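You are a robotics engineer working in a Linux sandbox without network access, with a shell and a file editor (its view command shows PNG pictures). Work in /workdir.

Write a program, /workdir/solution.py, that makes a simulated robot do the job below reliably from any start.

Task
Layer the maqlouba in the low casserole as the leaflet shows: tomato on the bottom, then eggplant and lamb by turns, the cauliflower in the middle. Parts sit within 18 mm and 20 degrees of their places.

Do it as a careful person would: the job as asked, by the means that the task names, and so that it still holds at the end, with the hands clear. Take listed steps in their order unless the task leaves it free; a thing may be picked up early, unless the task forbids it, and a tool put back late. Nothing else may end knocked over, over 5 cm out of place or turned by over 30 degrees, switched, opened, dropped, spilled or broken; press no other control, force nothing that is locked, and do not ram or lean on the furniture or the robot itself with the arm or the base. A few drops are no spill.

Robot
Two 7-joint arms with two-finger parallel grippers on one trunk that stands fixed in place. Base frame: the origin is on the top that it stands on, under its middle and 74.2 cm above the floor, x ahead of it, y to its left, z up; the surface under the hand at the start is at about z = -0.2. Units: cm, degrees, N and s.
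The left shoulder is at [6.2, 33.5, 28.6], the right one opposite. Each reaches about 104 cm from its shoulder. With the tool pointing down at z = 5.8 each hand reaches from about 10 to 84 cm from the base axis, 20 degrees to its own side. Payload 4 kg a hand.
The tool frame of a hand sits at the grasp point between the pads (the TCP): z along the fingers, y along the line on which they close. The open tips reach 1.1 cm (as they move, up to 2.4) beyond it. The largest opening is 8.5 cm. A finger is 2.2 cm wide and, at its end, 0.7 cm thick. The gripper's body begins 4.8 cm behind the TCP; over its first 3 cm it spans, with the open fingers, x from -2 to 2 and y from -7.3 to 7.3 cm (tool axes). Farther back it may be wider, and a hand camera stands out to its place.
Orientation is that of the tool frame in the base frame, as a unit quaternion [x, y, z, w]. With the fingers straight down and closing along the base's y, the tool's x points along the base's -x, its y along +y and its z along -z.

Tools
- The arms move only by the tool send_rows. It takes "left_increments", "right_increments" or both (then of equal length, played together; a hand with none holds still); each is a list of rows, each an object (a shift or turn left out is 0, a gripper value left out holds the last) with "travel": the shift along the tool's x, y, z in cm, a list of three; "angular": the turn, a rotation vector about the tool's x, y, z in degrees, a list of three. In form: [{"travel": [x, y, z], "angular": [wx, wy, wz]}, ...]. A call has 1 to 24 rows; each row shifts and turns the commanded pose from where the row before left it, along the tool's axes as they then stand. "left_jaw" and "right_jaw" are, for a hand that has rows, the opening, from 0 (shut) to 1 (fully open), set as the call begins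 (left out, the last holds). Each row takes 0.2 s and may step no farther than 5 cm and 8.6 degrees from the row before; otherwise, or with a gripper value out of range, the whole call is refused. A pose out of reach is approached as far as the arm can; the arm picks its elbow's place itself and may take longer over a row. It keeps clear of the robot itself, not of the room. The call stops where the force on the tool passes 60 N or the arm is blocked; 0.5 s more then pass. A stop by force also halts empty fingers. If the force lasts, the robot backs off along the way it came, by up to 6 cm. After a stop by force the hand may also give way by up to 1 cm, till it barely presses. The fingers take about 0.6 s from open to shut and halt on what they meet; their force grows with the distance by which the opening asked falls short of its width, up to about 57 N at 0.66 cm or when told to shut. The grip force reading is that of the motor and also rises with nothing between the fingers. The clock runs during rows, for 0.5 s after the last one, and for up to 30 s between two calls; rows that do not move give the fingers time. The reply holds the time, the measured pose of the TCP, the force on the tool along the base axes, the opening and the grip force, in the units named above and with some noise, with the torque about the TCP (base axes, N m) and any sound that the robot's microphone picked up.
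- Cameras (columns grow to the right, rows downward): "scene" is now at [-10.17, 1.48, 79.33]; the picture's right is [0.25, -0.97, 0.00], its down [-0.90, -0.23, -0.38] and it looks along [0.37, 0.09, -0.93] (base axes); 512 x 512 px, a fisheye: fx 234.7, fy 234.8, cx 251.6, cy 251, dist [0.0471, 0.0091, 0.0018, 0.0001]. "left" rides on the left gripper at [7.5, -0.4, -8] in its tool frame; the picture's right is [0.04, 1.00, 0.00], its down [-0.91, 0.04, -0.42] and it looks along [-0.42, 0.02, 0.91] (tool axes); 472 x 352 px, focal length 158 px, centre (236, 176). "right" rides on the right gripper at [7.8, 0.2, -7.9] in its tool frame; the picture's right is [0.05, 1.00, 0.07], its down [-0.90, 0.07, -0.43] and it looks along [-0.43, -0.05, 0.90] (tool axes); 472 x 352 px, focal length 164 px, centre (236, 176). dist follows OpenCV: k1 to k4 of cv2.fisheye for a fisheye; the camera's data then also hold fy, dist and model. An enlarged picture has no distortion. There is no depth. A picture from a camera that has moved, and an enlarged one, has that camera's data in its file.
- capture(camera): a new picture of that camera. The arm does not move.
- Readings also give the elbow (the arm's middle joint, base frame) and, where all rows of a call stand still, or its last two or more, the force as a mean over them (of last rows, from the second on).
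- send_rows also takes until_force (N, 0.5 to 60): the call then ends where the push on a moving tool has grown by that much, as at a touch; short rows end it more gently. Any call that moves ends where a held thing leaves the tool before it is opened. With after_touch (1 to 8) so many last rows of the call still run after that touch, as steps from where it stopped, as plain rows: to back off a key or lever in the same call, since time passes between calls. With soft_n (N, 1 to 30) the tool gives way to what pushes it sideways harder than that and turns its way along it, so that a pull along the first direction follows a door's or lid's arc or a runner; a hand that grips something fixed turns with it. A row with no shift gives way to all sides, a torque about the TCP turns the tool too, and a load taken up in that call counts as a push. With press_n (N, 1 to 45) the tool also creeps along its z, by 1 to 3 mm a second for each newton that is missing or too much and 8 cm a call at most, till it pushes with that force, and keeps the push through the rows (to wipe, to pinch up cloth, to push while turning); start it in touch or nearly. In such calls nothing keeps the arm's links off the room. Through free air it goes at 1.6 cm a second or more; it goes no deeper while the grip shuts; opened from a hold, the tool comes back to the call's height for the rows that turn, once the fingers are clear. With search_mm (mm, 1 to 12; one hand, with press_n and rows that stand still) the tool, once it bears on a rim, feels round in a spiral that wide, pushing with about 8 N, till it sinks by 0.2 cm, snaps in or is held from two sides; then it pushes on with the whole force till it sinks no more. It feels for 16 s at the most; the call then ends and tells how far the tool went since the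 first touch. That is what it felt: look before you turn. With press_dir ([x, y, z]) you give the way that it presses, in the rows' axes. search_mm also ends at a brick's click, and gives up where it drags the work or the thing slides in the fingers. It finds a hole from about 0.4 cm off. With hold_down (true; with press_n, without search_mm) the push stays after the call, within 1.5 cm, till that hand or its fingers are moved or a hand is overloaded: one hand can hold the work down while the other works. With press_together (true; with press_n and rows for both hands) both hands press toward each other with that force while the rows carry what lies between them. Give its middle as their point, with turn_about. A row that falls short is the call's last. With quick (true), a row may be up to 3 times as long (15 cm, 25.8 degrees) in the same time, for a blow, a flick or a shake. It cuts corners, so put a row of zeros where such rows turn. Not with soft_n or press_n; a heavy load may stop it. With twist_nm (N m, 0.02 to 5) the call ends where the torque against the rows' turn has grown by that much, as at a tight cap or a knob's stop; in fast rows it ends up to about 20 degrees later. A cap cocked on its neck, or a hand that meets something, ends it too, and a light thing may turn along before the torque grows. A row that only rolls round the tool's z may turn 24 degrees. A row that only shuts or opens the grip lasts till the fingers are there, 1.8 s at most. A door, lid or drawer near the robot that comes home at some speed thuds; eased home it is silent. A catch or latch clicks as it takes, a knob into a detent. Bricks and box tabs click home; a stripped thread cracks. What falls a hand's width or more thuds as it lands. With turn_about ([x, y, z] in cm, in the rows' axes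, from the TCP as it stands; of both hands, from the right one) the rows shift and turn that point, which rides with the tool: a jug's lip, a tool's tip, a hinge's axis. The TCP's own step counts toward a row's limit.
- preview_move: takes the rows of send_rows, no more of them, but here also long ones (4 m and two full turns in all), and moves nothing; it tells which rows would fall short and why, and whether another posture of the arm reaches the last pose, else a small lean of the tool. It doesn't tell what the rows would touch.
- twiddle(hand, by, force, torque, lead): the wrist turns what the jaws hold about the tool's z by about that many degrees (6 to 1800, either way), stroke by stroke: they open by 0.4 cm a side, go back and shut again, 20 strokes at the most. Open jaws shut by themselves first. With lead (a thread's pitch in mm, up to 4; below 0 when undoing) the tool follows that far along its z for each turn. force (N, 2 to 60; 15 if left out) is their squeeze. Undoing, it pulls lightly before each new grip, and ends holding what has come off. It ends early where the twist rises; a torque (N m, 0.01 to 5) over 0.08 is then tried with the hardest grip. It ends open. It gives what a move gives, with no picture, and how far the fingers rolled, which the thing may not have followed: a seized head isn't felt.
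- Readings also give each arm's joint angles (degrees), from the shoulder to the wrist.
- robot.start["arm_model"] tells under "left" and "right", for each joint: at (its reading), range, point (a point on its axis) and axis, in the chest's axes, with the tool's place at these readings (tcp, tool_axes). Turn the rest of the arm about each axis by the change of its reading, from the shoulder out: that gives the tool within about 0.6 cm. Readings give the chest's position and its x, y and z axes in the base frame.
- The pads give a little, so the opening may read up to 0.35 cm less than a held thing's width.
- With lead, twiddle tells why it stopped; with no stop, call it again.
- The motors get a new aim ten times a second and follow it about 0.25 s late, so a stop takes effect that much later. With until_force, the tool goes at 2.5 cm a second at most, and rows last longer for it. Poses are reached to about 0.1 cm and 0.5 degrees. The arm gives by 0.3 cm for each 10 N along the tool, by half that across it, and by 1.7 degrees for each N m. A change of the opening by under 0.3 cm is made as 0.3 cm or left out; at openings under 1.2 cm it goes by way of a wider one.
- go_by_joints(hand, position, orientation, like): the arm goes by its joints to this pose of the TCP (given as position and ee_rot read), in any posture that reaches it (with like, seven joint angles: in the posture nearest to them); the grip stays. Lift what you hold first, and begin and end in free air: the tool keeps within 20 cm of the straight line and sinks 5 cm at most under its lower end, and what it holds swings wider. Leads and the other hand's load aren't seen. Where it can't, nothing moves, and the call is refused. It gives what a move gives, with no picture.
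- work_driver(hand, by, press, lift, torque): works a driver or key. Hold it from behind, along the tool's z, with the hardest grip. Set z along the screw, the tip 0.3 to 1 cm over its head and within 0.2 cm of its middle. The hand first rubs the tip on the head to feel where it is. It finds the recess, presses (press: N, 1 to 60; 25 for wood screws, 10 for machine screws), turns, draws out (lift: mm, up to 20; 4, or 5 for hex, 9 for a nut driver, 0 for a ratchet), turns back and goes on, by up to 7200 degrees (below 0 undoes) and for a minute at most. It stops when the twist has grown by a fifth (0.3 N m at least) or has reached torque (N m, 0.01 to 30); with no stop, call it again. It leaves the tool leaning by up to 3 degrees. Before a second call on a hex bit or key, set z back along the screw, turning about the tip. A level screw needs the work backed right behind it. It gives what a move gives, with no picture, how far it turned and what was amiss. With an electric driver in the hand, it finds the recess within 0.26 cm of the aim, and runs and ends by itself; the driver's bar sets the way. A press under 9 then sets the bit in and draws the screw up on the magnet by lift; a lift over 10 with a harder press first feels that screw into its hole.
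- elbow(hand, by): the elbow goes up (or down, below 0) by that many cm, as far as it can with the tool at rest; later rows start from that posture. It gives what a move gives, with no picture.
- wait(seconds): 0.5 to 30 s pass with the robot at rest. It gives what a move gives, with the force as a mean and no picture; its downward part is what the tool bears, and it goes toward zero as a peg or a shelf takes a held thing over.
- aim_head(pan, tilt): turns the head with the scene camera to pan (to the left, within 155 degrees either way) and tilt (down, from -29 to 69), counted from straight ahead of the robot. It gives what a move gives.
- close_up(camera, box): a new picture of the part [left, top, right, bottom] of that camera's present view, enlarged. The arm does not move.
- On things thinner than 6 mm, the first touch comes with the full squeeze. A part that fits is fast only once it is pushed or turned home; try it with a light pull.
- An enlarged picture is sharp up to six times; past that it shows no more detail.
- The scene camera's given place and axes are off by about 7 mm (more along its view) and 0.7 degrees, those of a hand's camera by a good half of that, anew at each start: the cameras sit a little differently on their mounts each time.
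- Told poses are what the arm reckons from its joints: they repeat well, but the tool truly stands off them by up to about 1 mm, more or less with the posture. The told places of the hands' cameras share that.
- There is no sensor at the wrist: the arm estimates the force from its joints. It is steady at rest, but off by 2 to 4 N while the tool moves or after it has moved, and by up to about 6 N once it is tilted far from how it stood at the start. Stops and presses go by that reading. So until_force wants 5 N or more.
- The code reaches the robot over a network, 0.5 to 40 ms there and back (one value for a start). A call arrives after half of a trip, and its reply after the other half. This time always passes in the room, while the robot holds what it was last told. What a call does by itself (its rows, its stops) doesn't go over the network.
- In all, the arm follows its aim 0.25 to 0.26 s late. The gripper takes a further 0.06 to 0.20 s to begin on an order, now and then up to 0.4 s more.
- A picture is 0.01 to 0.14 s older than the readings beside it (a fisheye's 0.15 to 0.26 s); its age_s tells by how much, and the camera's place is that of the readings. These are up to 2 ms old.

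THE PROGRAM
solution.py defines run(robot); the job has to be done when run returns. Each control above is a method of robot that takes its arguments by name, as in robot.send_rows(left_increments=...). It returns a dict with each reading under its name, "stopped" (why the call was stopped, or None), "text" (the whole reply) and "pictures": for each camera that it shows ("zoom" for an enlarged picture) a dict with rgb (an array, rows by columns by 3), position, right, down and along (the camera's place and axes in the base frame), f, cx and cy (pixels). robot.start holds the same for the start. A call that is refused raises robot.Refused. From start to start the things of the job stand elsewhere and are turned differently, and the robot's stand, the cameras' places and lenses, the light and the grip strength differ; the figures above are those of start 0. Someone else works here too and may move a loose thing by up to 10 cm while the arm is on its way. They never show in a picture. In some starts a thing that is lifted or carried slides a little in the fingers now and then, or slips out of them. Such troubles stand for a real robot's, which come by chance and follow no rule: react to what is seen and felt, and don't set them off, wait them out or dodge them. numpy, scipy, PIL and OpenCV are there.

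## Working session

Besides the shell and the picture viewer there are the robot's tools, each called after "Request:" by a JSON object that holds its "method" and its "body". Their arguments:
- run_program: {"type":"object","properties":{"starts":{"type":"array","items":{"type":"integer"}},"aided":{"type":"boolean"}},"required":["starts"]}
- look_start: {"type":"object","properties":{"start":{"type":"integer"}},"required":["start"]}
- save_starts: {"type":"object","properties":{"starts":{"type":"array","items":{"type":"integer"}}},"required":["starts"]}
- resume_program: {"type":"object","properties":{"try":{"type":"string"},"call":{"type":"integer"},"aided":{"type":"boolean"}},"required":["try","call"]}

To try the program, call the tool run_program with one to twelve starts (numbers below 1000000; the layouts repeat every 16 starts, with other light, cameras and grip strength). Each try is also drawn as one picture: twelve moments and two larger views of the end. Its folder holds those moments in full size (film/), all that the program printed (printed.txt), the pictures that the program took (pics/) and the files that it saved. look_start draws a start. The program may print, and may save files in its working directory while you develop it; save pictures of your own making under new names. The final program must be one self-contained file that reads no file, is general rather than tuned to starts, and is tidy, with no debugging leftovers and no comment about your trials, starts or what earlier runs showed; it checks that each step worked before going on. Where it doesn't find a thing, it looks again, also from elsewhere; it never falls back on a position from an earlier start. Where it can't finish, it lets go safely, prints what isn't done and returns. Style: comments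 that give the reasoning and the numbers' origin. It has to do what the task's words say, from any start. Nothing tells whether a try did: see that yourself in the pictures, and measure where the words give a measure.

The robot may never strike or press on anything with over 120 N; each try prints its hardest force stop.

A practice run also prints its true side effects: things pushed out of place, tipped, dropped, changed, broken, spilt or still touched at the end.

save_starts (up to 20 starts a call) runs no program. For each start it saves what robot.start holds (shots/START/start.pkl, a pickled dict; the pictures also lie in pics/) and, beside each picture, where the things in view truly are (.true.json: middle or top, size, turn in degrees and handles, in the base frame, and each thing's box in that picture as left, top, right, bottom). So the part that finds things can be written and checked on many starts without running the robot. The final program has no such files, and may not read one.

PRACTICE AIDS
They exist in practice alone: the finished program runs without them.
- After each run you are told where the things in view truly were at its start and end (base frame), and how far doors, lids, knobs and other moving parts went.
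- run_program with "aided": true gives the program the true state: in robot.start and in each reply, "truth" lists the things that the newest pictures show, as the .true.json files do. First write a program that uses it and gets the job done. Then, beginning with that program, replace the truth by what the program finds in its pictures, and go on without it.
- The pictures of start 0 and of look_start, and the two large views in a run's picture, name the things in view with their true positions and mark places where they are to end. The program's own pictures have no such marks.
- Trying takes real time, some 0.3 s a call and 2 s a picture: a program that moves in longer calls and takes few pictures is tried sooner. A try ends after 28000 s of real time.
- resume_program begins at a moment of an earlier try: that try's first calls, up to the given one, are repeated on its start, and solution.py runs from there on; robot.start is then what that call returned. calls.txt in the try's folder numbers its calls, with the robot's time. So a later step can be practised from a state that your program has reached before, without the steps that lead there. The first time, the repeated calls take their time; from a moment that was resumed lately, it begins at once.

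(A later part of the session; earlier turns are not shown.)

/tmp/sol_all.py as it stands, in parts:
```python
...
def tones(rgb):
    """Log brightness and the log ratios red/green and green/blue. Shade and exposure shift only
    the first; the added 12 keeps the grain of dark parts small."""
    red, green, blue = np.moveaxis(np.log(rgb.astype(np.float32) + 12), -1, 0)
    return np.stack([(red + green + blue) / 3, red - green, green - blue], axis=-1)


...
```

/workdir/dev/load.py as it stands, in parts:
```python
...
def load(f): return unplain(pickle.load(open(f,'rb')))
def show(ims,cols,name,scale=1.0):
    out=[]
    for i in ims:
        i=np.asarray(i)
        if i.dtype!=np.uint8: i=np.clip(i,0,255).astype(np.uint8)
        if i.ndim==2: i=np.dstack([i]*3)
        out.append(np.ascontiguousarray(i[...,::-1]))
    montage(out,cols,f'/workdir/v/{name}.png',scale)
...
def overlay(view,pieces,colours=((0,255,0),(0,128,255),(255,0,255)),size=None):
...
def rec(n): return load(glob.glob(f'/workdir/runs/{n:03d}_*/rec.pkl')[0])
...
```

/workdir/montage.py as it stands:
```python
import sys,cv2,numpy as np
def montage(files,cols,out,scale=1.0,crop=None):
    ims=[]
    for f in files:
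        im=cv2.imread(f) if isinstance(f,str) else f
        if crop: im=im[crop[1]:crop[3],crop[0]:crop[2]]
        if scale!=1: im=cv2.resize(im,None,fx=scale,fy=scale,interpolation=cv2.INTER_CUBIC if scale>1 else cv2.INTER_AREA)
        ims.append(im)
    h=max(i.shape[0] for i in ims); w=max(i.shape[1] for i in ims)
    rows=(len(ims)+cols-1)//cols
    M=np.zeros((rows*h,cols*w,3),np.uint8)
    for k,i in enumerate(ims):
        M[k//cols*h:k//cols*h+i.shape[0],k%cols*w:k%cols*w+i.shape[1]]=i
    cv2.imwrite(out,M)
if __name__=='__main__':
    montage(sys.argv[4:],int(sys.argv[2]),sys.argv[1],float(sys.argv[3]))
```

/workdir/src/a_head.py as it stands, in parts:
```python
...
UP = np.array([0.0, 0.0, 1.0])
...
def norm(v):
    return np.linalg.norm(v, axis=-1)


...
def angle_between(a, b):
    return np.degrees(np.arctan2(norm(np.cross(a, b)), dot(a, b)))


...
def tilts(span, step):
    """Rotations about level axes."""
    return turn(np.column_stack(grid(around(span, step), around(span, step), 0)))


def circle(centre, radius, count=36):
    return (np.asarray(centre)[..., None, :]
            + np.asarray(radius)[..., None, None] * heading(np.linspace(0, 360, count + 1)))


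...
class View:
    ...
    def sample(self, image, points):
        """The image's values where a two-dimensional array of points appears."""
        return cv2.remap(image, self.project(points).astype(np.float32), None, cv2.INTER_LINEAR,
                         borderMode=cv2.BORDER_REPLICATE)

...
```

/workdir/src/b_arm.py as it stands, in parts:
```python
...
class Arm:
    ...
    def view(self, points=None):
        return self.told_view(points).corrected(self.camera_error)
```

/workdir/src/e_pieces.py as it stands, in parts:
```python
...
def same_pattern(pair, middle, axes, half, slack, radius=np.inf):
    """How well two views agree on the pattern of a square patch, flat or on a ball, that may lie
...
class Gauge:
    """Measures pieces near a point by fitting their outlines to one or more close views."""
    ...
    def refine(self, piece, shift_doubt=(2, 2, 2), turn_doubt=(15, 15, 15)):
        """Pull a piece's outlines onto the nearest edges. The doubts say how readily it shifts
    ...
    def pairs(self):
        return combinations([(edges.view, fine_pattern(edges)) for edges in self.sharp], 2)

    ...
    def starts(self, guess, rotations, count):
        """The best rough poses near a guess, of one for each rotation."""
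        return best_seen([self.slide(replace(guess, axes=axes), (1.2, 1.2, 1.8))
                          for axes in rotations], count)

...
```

```bash
cd /workdir && cat src/e_pieces.py
```

```text
# The tones of each kind, as means and spreads over many lights and cameras. After the usual tone
# come a deep one for shade and a pale one for glare, where a kind needs them.
LOOKS = {'tomato': (((4.50, 0.77, 0.20), (0.25, 0.13, 0.18)),
                    ((4.10, 0.80, 0.75), (0.25, 0.12, 0.28)),
                    ((5.10, 0.35, -0.10), (0.20, 0.11, 0.08))),
         'eggplant': (((4.82, 0.16, 0.52), (0.20, 0.08, 0.11)),
                      ((4.40, 0.18, 0.90), (0.25, 0.10, 0.18))),
         'lamb': (((4.55, 0.24, 0.17), (0.20, 0.08, 0.10)),
                  ((4.75, 0.06, 0.00), (0.16, 0.07, 0.08))),
         'cauliflower': (((5.28, -0.03, 0.09), (0.20, 0.07, 0.08)),
                         ((4.70, 0.03, 0.18), (0.20, 0.05, 0.06)))}
UNLIKE = 4.5        # a tone this many spreads from a kind's mean isn't of that kind
SURE_SPOT = 0.31    # food is 0.33 to 0.75 enclosed by edges; board corners reach 0.28
SAME_FACE = 0.55    # two views of a face agree by 0.6 to 0.98, unrelated patches by up to 0.45
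# The least support for a fitted outline: some 60 % of what each kind usually has.
FITS = {'tomato': 0.42, 'eggplant': 0.42, 'lamb': 0.30, 'cauliflower': 0.27}
CLEAR_OUTLINE = 0.45        # pads, or a slice underneath, lend an outline up to 0.37
FIRM = (0.1, 0.1, 0.1)      # doubts that keep a fit from turning a piece


def unlikeness(kind, tone):
    return min(norm((tone - mean) / spread) for mean, spread in LOOKS[kind])


def tone_at(point, views):
    """The tone round a point, from the view that glare has bleached least."""
    patch = circle(point, np.linspace(0.5, 1.7, 5))
    found = [np.median(tones(view.sample(view.rgb, patch)), axis=(0, 1)) for view in views]
    return max(found, key=lambda tone: tone[1] + tone[2])


def spot(view, centre, span, scale):
    """Pieces, with rough places, that seem to lie on the level of `centre` within `span` of it.

    The picture is redrawn as seen from above. A piece is what has an edge on every side, 1.8 to
    3.4 cm from its middle; the square root makes a missing side count heavily.
    """
    cell = 0.15
    x, y = np.meshgrid(around(span, cell / 2), around(span, cell / 2))
    points = centre + np.stack([x, y, 0 * x], axis=-1)
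    rgb, points = cv2.pyrDown(view.sample(view.rgb, points)), points[::2, ::2]
    edges = edge_field(rgb, 1.0) * view.shows(points)
    sides = []
    for dx, dy, _ in heading(np.arange(0.0, 360, 15)):
        facing = 2 * (edges * complex(dx, -dy) ** 2).real - np.abs(edges)
        facing = cv2.GaussianBlur(np.maximum(facing, 0), (0, 0), 0.8)
        out = [np.roll(facing, (-round(cells * dy), -round(cells * dx)), (0, 1))
               for cells in np.arange(1.8, 3.4, cell) / cell]
        sides.append([np.max(out[first:first + 5], axis=0) for first in (0, 2, 4, 6)])
    enclosed = np.max(np.mean(np.sqrt(np.array(sides) + 0.01), axis=0) ** 2, axis=0)
    enclosed = cv2.GaussianBlur(enclosed, (0, 0), 1.0)
    peaks = (enclosed == ndimage.maximum_filter(enclosed, int(5 / cell))) & (enclosed > 0.2)
    pieces = []
    for point, score in zip(points[peaks], enclosed[peaks]):
        tone = tone_at(point, [view])
        kind = min(LOOKS, key=lambda each: unlikeness(each, tone))
        # A very clear outline counts even where glare has taken its colour.
        if view.shows(circle(point, 2.5)).all() and (unlikeness(kind, tone) < UNLIKE
                                                     or score > 0.45):
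            pieces.append(Piece(kind, scale, point, score=float(score), tone=tone))
    return pieces


def best_seen(pieces, count):
    return sorted(pieces, key=lambda piece: -piece.score)[:count]


def same_spot(a, b):
    """Whether two middles are too near each other to be those of two pieces."""
    return level_distance(a, b) < min(SIZES['lamb'])


def distinct(pieces):
    """Of pieces that would overlap, the best seen one."""
    kept = []
    for piece in sorted(pieces, key=lambda each: (not each.measured, -each.score)):
        if not any(same_spot(piece.centre, other.centre) for other in kept):
            kept.append(piece)
    return kept


@lru_cache
def surface(kind):
    """Points whose hull is a piece at scale 1."""
    if kind != 'lamb':
        return SIZES[kind] * np.vstack([circle(height * UP, radius, 48) for height, radius
                                        in SLICE_PROFILES.get(kind, FLORET_PROFILE)])
    direction, rise = grid(np.arange(0.0, 360, 30), np.radians(np.arange(-75, 90, 30)))
    ball = heading(direction) * np.cos(rise)[:, None] + UP * np.sin(rise)[:, None]
    return np.vstack([centre + LAMB_BALL_RADIUS * ball for centre in LAMB_BALLS])


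def outlines(piece, view):
    """The lines, from a piece's middle, along which it shows edges: its silhouette and a slice's
    nearer rim."""
    points = piece.scale * surface(piece.kind) @ piece.axes.T
    pixels = view.project(piece.centre + points).astype(np.float32)
    hull = cv2.convexHull(pixels, returnPoints=False).ravel()
    hull = np.append(hull, hull[0])
    along = np.cumsum([0, *norm(np.diff(pixels[hull], axis=0))])
    lines = [np.column_stack([np.interp(np.linspace(0, along[-1], 37), along, column)
                              for column in points[hull].T])]
    if piece.kind in SLICE_PROFILES:
        height, radius = SLICE_PROFILES[piece.kind][-1]
        side = np.sign(piece.axes[:, 2] @ (view.position - piece.centre))
        lines.append(circle(side * height * UP, radius) * piece.size @ piece.axes.T)
    return np.array(lines)


def same_pattern(pair, middle, axes, half, slack, radius=np.inf):
    """How well two views agree on the pattern of a square patch, flat or on a ball, that may lie
    up to `slack` off in one of them; also the patch's middle by that match, and its axes."""
    cell = 0.04
    margin = round(slack / cell)
    x, y = np.meshgrid(around(half + slack, cell), around(half + slack, cell))
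    patch = middle + np.stack([x, y, -(x ** 2 + y ** 2) / (2 * radius)], axis=-1) @ axes.T
    first, second = (view.sample(pattern, patch) for view, pattern in pair)
    _, agreement, _, where = cv2.minMaxLoc(cv2.matchTemplate(
        second, first[margin:-margin, margin:-margin], cv2.TM_CCORR_NORMED))
    seen = middle, middle + axes[:, :2] @ (np.array(where) - margin) * cell
    cameras = np.array([view.position for view, _ in pair])
    return agreement, crossing(cameras, seen - cameras), axes


class Gauge:
    """Measures pieces near a point by fitting their outlines to one or more close views."""

    def __init__(self, views, point):
        self.views = views
        self.blurred = [Edges(view, point, 0.15) for view in views]
        self.sharp = [Edges(view, point, 0.05) for view in views]

    @staticmethod
    def support(piece, all_edges, shifts):
        centres = (piece.centre + shifts)[..., None, None, :]
        return np.mean([edges.support(centres + outlines(piece, edges.view)).mean(axis=-1)
                        for edges in all_edges], axis=0)

    def slide(self, piece, spans):
        """The piece at the best of some places within `spans` along the three axes."""
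        shifts = np.column_stack(grid(*map(around, spans, (0.3, 0.3, 0.6))))
        support = self.support(piece, self.blurred, shifts)
        return replace(piece, centre=piece.centre + shifts[np.argmax(support)], score=support.max())

    def refine(self, piece, shift_doubt=(2, 2, 2), turn_doubt=(15, 15, 15)):
        """Pull a piece's outlines onto the nearest edges. The doubts say how readily it shifts
        along and turns about each axis. The floret is too lumpy for sharp edges, and too round
        to show a turn."""
        lumpy = piece.kind == 'cauliflower'
        all_edges = self.blurred if lumpy else self.sharp
        doubt = np.array([*shift_doubt, *(FIRM if lumpy else turn_doubt)])
        moved = np.zeros(6)

        def misfit(change):
            axes = turn(change[3:])
            parts = [(moved + change) / doubt]
            for edges, line, found, normals, strength in marks:
                pixels = edges.project(piece.centre + change[:3] + line @ axes.T)[0]
                gaps = dot(pixels - found, normals) / edges.pixels_per_cm
                parts.append(softened(2 * gaps / reach) * strength)
            return np.concatenate(parts)

        for reach in (0.5, 0.35, 0.25, 0.15):
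            marks = [(edges, line, *edges.snap(piece.centre + line, reach))
                     for edges in all_edges for line in outlines(piece, edges.view)]
            step = least_squares(misfit, np.zeros(6), x_scale=doubt, max_nfev=4).x
            moved += step
            piece = replace(piece, centre=piece.centre + step[:3], axes=turn(step[3:]) @ piece.axes)
        return replace(piece, score=self.support(piece, all_edges, 0.0), measured=True,
                       tone=tone_at(piece.centre, self.views))

    def track(self, piece):
        """A piece that was measured before. If it has been pushed aside, it fits there better by
        over 0.2, even half covered; a chance match does so by under 0.1."""
        same, pushed = (self.refine(start, (1, 1, 0.02), (0.1, 0.1, 5))
                        for start in (piece, self.slide(piece, (1.5, 1.5, 0))))
        return pushed if pushed.score > same.score + 0.15 else same

    def pairs(self):
        return combinations([(edges.view, fine_pattern(edges)) for edges in self.sharp], 2)

    def face(self, piece):
        """A slice at the height and tilt at which two views show the same pattern on its face,
        with their agreement as its score. This gives the tilt to a degree, which the outline
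        doesn't, since a slice's dark side merges with its shadow."""
        found = []
        for pair in self.pairs():
            top, axes = piece.centre + piece.size[2] / 2 * piece.axes[:, 2], piece.axes
            for span, step in ((30, 10), (8, 4), (2, 1)):
                agreement, top, axes = max((same_pattern(pair, top, tilt @ axes, 1.56, 1.04)
                                            for tilt in tilts(span, step)), key=itemgetter(0))
            found.append(replace(piece, centre=top - piece.size[2] / 2 * axes[:, 2], axes=axes,
                                 score=agreement))
        return max(found, key=lambda each: each.score)

    def cut_face(self, floret):
        """The floret turned over, if it shows its cut face. Its outline is much the same either
        way, but two views then agree better on a flat patch than on a round one, and that patch
        is evenly lit."""
        # The ball's middle, and its distances from the cut and from the round side.
        ball, cut, radius = floret.centre - 0.4 * UP, 1.27, 2.07
        for pair in self.pairs():
            sights = np.array([view.position - ball for view, _ in pair])
            flat, middle, axes = max(
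                (same_pattern(pair, ball + cut * axes[:, 2], axes, 0.9, 0.3)
                 for axes in tilts(70, 7) if angle_between(sights, axes[:, 2]).max() < 70),
                key=itemgetter(0))
            curved = max(same_pattern(pair, middle + 0.1 * axes[:, 2], tilt @ axes, 0.9, 0.3,
                                      radius)[0] for tilt in tilts(14, 7))
            patch = middle + circle(0 * UP, np.linspace(0.3, 1.0, 8)) @ axes.T
            # Brightness varies by 5 % over the cut, and by 10 to 20 % over the buds.
            uneven = np.mean([tones(view.sample(view.rgb, patch))[..., 0].std()
                              for view, _ in pair])
            if (flat > max(curved + 0.03, 0.7) and uneven < 0.075
                    and abs(norm(middle - ball) - cut) < 0.35):
                tip = swing(UP, -axes[:, 2])
                axes = turn(tip) @ turn_about(UP, bearing(tip))     # its x axis is the hinge
                return self.refine(replace(
                    floret, centre=middle + floret.size[2] / 2 * axes[:, 2], axes=axes))
        return floret

    def starts(self, guess, rotations, count):
        """The best rough poses near a guess, of one for each rotation."""
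        return best_seen([self.slide(replace(guess, axes=axes), (1.2, 1.2, 1.8))
                          for axes in rotations], count)

    def fit(self, guess, surprise=0.05):
        """The best pose near a guess. Rare ways of lying have to fit better by the margin
        `surprise`, since they would otherwise win by chance."""
        if guess.kind in SLICE_PROFILES:
            return self.fit_slice(guess)
        return (self.fit_chunk if guess.kind == 'lamb' else self.fit_floret)(guess, surprise)

    def fit_slice(self, guess):
        flat, = self.starts(guess, [np.eye(3)], 1)
        faced = self.face(flat)
        if faced.score < SAME_FACE or faced.tilt > 30:
            # Either glare hides its pattern, or it leans steeply on something.
            steep = [each for each in map(self.face, self.starts(guess, tilts(75, 15), 4))
                     if each.score > SAME_FACE]
            return best_seen([self.refine(each, turn_doubt=FIRM) for each in (flat, *steep)], 1)[0]
        # The outline only shifts it within the plane of its face.
        found, normal = faced, faced.axes[:, 2]
        for _ in range(2):
            found = self.refine(found, (2, 2, 0.01), FIRM)
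            found.centre += (faced.centre - found.centre) @ normal / normal[2] * UP
        return found

    def fit_floret(self, guess, surprise):
        """A floret on its side shows by the flat in its outlines, if there are three or more."""
        floret = self.cut_face(self.refine(*self.starts(guess, [np.eye(3)], 1)))
        if floret.tilt > 90 or len(self.views) < 3:
            return floret
        hinge, tilt = grid(np.arange(0.0, 360, 20), (60, 80, 100, 120))
        tipped = self.refine(*self.starts(
            floret, turn_about(UP, hinge) @ turn_about(heading(0.0), tilt), 1))
        return tipped if tipped.score > floret.score + surprise else floret

    def fit_chunk(self, guess, surprise):
        """A chunk may lie on any face, or lean."""
        spins = turn_about(UP, bearing(guess.axes[:, 0]) + np.arange(0, 360, 20))
        fits = []
        for tip in LAMB_RESTS:
            margin = surprise * any(tip)
            for start in self.starts(guess, spins @ turn(tip), 3):
                resting = self.refine(start, turn_doubt=(0.3, 0.3, 15))
                leaning = self.refine(resting)
                # Nothing here is thin enough to lean it by under 9 degrees.
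                fits += [(resting, margin)] + [(leaning, margin + 0.04)] * int(leaning.tilt > 9)
        if guess.fallen:        # it may be wedged in at any angle
            starts = self.starts(guess, Rotation.random(600, random_state=0).as_matrix(), 25)
            fits += [(self.refine(self.refine(start)), surprise + 0.04) for start in starts]
        return max(fits, key=lambda fit: (convincing(fit[0]), fit[0].score - fit[1]))[0]

    def identify(self, guess):
        """The piece that lies near a guess, or None. Its tone proposes, its outline decides."""
        tone = tone_at(guess.centre, self.views)
        limit = min(UNLIKE + 1, *(unlikeness(kind, tone) + 2.5 for kind in LOOKS))
        fits = [self.fit(replace(guess, kind=kind)) for kind in LOOKS
                if unlikeness(kind, tone) < limit]
        return max(filter(convincing, fits), default=None,
                   key=lambda fit: fit.score - 0.06 * unlikeness(fit.kind, fit.tone))

    def ledge(self, piece, height):
        """The way from a piece to a straight edge beside it at the given height, or None."""
        direction, distance = grid(np.arange(0.0, 360, 4), np.arange(1.0, 5.6, 0.15))
        ways = distance[:, None] * heading(direction)
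        lines = ((at_height(piece.centre, height) + ways)[:, None]
                 + around(5, 0.5)[:, None] * heading(direction + 90)[:, None])
        support = np.mean([edges.support(lines) for edges in self.blurred], axis=0)
        return ways[np.argmax(support)] if support.max() > 0.35 else None


def convincing(piece):
    return piece.score > FITS[piece.kind] and unlikeness(piece.kind, piece.tone) < UNLIKE


def find_in_hand(view, held, squash):
    """The pose of a held piece in one view, all in the tool frame. It is taken to have slid or
    swung between the pads only if that fits clearly better."""
    # The grip narrows the piece to the share `squash` and makes it bulge; the view is stretched
    # to undo that.
    stretch = squash ** np.array([-0.4, 1, -0.4])
    gauge = Gauge([replace(view, position=held.centre + (view.position - held.centre) / stretch,
                           axes=stretch[:, None] * view.axes)], held.centre)
    # The floret's outline is too vague to tell its distance from the camera.
    depth = 0.05 if held.kind == 'cauliflower' else 0.6
    starts = [(held, 0.0)]
    for angle in around(0 if held.kind == 'cauliflower' else 24, 8):
        swung = replace(held, axes=turn([0, angle, 0]) @ held.axes)
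        starts.append((gauge.slide(swung, (1.5, 0, depth)), 0.08 + abs(angle) / 100))
    doubts = (1, 0.1, depth / 4), (0.3, 3, 0.3)
    if held.kind == 'lamb':
        # On its lumps a chunk may rock, or twist so far that it has to be gripped anew. By
        # chance, a twisted pose fits up to 0.14 better.
        doubts = (1, 0.3, depth / 4), (3, 3, 3)
        twists = turn(np.column_stack(grid(around(30, 15), around(45, 15), around(30, 15))))
        twisted = [gauge.slide(replace(held, axes=axes, fallen=True), (2.1, 0.3, depth))
                   for axes in twists @ held.axes]
        starts += [(start, 0.17) for start in best_seen(twisted, 5)]
    fits = [(gauge.refine(start, *doubts), margin) for start, margin in starts]
    return max(fits, key=lambda fit: fit[0].score - fit[1])[0]


def recognise(expected, views, pot):
    """Find the pieces that should be in the casserole; return those found and those missing."""
    middle = pot.floor + 2 * UP
    gauge = Gauge(views, middle)
    found, lost, missing = [], [], []
    for piece in expected:
        covered = any(other.measured and lies_on(other, piece) for other in expected)
        seen = gauge.track(piece) if piece.measured else piece
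        if piece.measured and seen.score > (0.5 if covered else 0.8) * FITS[piece.kind]:
            found.append(seen)
        else:
            lost.append(piece)
    spots = []
    for piece in sorted(lost, key=lambda each: (each.fallen, each.measured, -each.centre[2])):
        def believable(fit):
            # Just where a piece was laid, a clear outline counts even if glare took its colour.
            as_laid = norm(fit.centre - piece.centre) < 0.6 and fit.score > CLEAR_OUTLINE
            shows_through = any(
                lies_on(fit, other) and unlikeness(other.kind, fit.tone)
                < unlikeness(fit.kind, fit.tone) - 1 for other in found)
            return ((as_laid or convincing(fit) and not shows_through)
                    and fit.centre[2] - fit.size[2] / 2 > pot.floor[2] - 0.6
                    and all(norm(fit.centre - other.centre) > 1.0 for other in found))

        def fits(starts):
            return list(filter(believable, (
                gauge.fit(replace(piece, centre=start), surprise=0.05 if piece.fallen else 0.12)
                for start in starts)))

        good = fits([piece.centre])
        if piece.fallen or not good:
            spots = spots or [each for view in views for each in spot(view, middle, 13, 1.0)]
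            good += fits([each.centre for each in distinct(spots)
                          if pot.holds(each.centre) and unlikeness(piece.kind, each.tone) < UNLIKE
                          and not any(other.kind == each.kind for other in found
                                      if level_distance(other.centre, each.centre) < 1.2)])
        if good:
            found.append(max(good, key=lambda fit: fit.score))
        elif piece.measured and any(lies_on(other, piece) for other in found):
            found.append(piece)
        else:
            missing.append(piece)
    return found, missing
```

```bash
cd /workdir && cat dev/load.py; sed -n 1,200p dev/trace.py | grep -n "REC.append" | cut -c1-260; cat dev/t_flo10.py; grep -l "c[0-9.]*/[0-9]*!" runs/04*_start*/log.txt
```

```text
import pickle,sys,os,numpy as np
np.set_printoptions(suppress=True,linewidth=200,precision=2)
G={'__name__':'sol'}
import types
sol=types.ModuleType('sol'); sys.modules['sol']=sol
src=''.join(open('/workdir/src/'+f).read() for f in sorted(os.listdir('/workdir/src')) if f.endswith('.py'))
open('/tmp/sol_all.py','w').write(src)
exec(compile(src,'/tmp/sol_all.py','exec'),sol.__dict__)
globals().update({k:v for k,v in sol.__dict__.items() if not k.startswith('__')})
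sys.path.insert(0,'/workdir')
from montage import montage
def unplain(o):
    if isinstance(o,dict) and o.get('isview'): return View(**{k:v for k,v in o.items() if k!='isview'})
    if isinstance(o,dict) and o.get('cls'):
        c=globals()[o['cls']]; return c(**{k:unplain(v) for k,v in o.items() if k in c.__dataclass_fields__})
    if isinstance(o,tuple): return tuple(unplain(v) for v in o)
    if isinstance(o,dict): return {k:unplain(v) for k,v in o.items()}
    if isinstance(o,list): return [unplain(v) for v in o]
    return o
def load(f): return unplain(pickle.load(open(f,'rb')))
def show(ims,cols,name,scale=1.0):
    out=[]
    for i in ims:
        i=np.asarray(i)
        if i.dtype!=np.uint8: i=np.clip(i,0,255).astype(np.uint8)
        if i.ndim==2: i=np.dstack([i]*3)
        out.append(np.ascontiguousarray(i[...,::-1]))
    montage(out,cols,f'/workdir/v/{name}.png',scale)
import glob
def surveys():
    return [(f.split('/')[-2].split('start')[1],load(f)) for f in sorted(glob.glob('/workdir/runs/*/survey.pkl')) if '010_' not in f]

def overlay(view,pieces,colours=((0,255,0),(0,128,255),(255,0,255)),size=None):
    im=np.ascontiguousarray(view.rgb.copy())
    for p,c in zip(pieces,list(colours)+[colours[-1]]*30):
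        if p is None: continue
        for l in outlines(p,view):
            for q in view.project(p.centre+l): cv2.circle(im,(int(q[0]*8),int(q[1]*8)),12,c,-1,cv2.LINE_AA,3)
    if size:
        k=size/max(im.shape[:2]); im=cv2.resize(im,None,fx=k,fy=k,interpolation=cv2.INTER_AREA)
    return im
def rec(n): return load(glob.glob(f'/workdir/runs/{n:03d}_*/rec.pkl')[0])
def world_of(r):
    arms=[]
    for d in r[2]:
        a=Arm.__new__(Arm); a.__dict__.update(d); arms.append(a)
    w=World.__new__(World); w.__dict__.update(r[3]); w.arms=arms
    by={a.side:a for a in arms}; w.failed=[(by[f[0]],*f[1:]) for f in w.failed]
    return w,[by.get(x,x) if isinstance(x,str) else x for x in r[4]]
42:    hook(Job, 'take_stock', lambda r, j, *a: (REC.append(('stock', plain(a), plain(j.world.pot))), print('stock', j.world.leaflet, np.array(j.world.free), ' '.join(f'{p.kind[0]}({p.centre[0]:.0f},{p.centre[1]:.0f}){p.score*100:.0f}' for p in j.world.outside
45:    hook(Job, 'inspect', lambda r, j, a, g: (REC.append(('inspect', plain([last, g, r, j.world.pot]), list(truth))), print(f'{now[0]:.0f}s inspect', a.side, g.kind[:4], g.centre, len(last), '->', err(r))))
52:        REC.append(('hand', plain([[v], h, r, a.position, a.axes, sq]), list(truth)))
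55:    hook(Gauge, 'refine', lambda r, g, p, *a, **k: a and a[0] == (1, 1, 0.01) and (REC.append(('near', plain([g.views, p, r]), list(truth))), print('  near', r.centre - p.centre, f's{r.score:.2f}')))
58:    hook(G, 'stands_still', lambda r, v, p: (REC.append(('still', plain([v, p, r]))), r or print('  POT?')))
61:        REC.append(('review', plain([e, v, m, r, J[0].world.pot]), list(truth)))
69:        REC.append(('world', why, arms, {k: plain(v) for k, v in w.__dict__.items() if k != 'arms'}, plain(extra), now[0]))
import os; os.environ['OMP_NUM_THREADS']=os.environ['OPENBLAS_NUM_THREADS']='1'
import sys; sys.path.insert(0,'/workdir/dev')
from load import *
cv2.setNumThreads(1)
C=[(f[0],f[1],f[2],f[3]) for f in load('dev/flo.pkl')]
C=[c for i,c in enumerate(C) if c[2]['tilt']>20 or i%3==0]
for d in sorted(glob.glob('runs/043*')):
    for i,r in enumerate(load(d+'/rec.pkl')):
        if r[0]=='inspect':
            T=[t for t in r[2] if t['name'].startswith('caul') and level_distance(np.array(t['centre']),r[1][1].centre)<3]
            if T: C.append((d[5:]+f' {i}',r[1][0],T[0],r[1][3]))
def one(k):
    n,views,t,pot=C[k]; c=np.array(t['centre']); g=Gauge(views,c); p=Piece('cauliflower',pot.scale,c)
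    up=g.refine(g.slide(p,(1.2,1.2,1.8))); cf=g.cut_face(up)
    res=[]
    for a in (45,67,90,112,135):
        S=[g.slide(replace(up,axes=ax,centre=up.centre+.4*(ax[:,2]-UP)),(.6,.6,.6)) for ax in turn_about(heading(np.arange(0.,360,20)),a)]
        res.append(g.refine(best_seen(S,1)[0]).score)
    return t['tilt'],f"{n} n{len(views)} T{t['tilt']} cut{cf.tilt:.0f} up{up.score:.2f} {((np.array(res)-up.score)*100).round().astype(int)}",max(res)-up.score
from multiprocessing import Pool
with Pool(2) as P: R=P.map(one,range(len(C)))
for r in sorted(R):
    if r[0]>20: print(r[1])
U=sorted([r for r in R if r[0]<=20],key=lambda r:-r[2]); print(len(U))
for r in U[:6]: print(r[1])
runs/044_start109/log.txt
runs/045_start112/log.txt
runs/049_start128/log.txt
```

```bash
cd /workdir && cat > dev/t_flo11.py <<'E'
import os; os.environ['OMP_NUM_THREADS']=os.environ['OPENBLAS_NUM_THREADS']='1'
import sys; sys.path.insert(0,'/workdir/dev')
from load import *
R=load('runs/049_start128/rec.pkl'); ims=[]
def stats(g,floret):
    ball, cut, radius = floret.centre - 0.4 * UP, 1.27, 2.07
    out=[]
    for pair in g.pairs():
        sights = np.array([view.position - ball for view, _ in pair])
        flat, middle, axes = max((same_pattern(pair, ball + cut * axes[:, 2], axes, 0.9, 0.3) for axes in tilts(70, 7) if angle_between(sights, axes[:, 2]).max() < 70), key=itemgetter(0))
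        curved = max(same_pattern(pair, middle + 0.1 * axes[:, 2], tilt @ axes, 0.9, 0.3, radius)[0] for tilt in tilts(14, 7))
        patch = middle + circle(0 * UP, np.linspace(0.3, 1.0, 8)) @ axes.T
        uneven = np.mean([tones(view.sample(view.rgb, patch))[..., 0].std() for view, _ in pair])
        out.append(f'flat{flat:.2f} curved{curved:.2f} un{uneven:.3f} d{norm(middle-ball)-cut:.2f} tilt{angle_between(axes[:,2],UP):.0f}')
    return out
for i,r in enumerate(R):
    if r[0]=='review':
        e,v,m,res,pot=r[1]
        c=[p for p in res[0] if p.kind=='cauliflower']
        if c:
            ex=[p for p in e if p.kind=='cauliflower'][0]
            t=[t for t in r[2] if t['name'].startswith('caul')][0]
            g=Gauge(v,pot.floor+2*UP)
            s=g.starts(ex,[np.eye(3)],1)[0]; up=g.refine(s); d=g.refine(replace(ex,axes=np.eye(3)))
            print(i,len(v),'exp',ex.centre,'got',c[0].centre,round(c[0].tilt),round(c[0].score,2),'true',t['centre'],'slide',s.centre,'up',up.centre,round(up.score,2),'direct',d.centre,round(d.score,2)); print(stats(g,up))
            ims+=[overlay(x,[c[0]],size=420) for x in v[-2:]]
show(ims,4,'a')
E
python dev/t_flo11.py
```

```text
123 2 exp [34.43 -5.51  3.18] got [34.48 -5.43  2.74] 164 0.68 true [34.5, -5.5, 3.2] slide [34.43 -5.51  3.18] up [34.46 -5.47  3.29] 0.68 direct [34.46 -5.47  3.29] 0.68
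['flat0.87 curved0.83 un0.058 d0.32 tilt16']
124 3 exp [34.43 -5.51  3.18] got [34.49 -5.41  2.7 ] 164 0.62 true [34.5, -5.5, 3.2] slide [34.43 -5.51  3.18] up [34.47 -5.48  3.3 ] 0.62 direct [34.47 -5.48  3.3 ] 0.62
['flat0.86 curved0.83 un0.058 d0.32 tilt16', 'flat0.52 curved0.57 un0.192 d0.15 tilt45', 'flat0.88 curved0.86 un0.158 d0.52 tilt25']
135 2 exp [34.64 -5.6   3.18] got [34.6  -6.17  4.39] 0 0.48 true [34.5, -5.7, 3.2] slide [34.64 -6.2   4.38] up [34.6  -6.17  4.39] 0.48 direct [34.49 -5.69  3.23] 0.65
['flat0.74 curved0.73 un0.210 d-0.14 tilt40']
136 3 exp [34.64 -5.6   3.18] got [34.5  -5.71  3.28] 0 0.63 true [34.5, -5.7, 3.2] slide [34.64 -5.9   3.18] up [34.5  -5.71  3.28] 0.63 direct [34.5  -5.71  3.28] 0.63
['flat0.64 curved0.63 un0.048 d0.38 tilt22', 'flat0.88 curved0.90 un0.131 d0.48 tilt21', 'flat0.59 curved0.61 un0.028 d0.39 tilt21']
```

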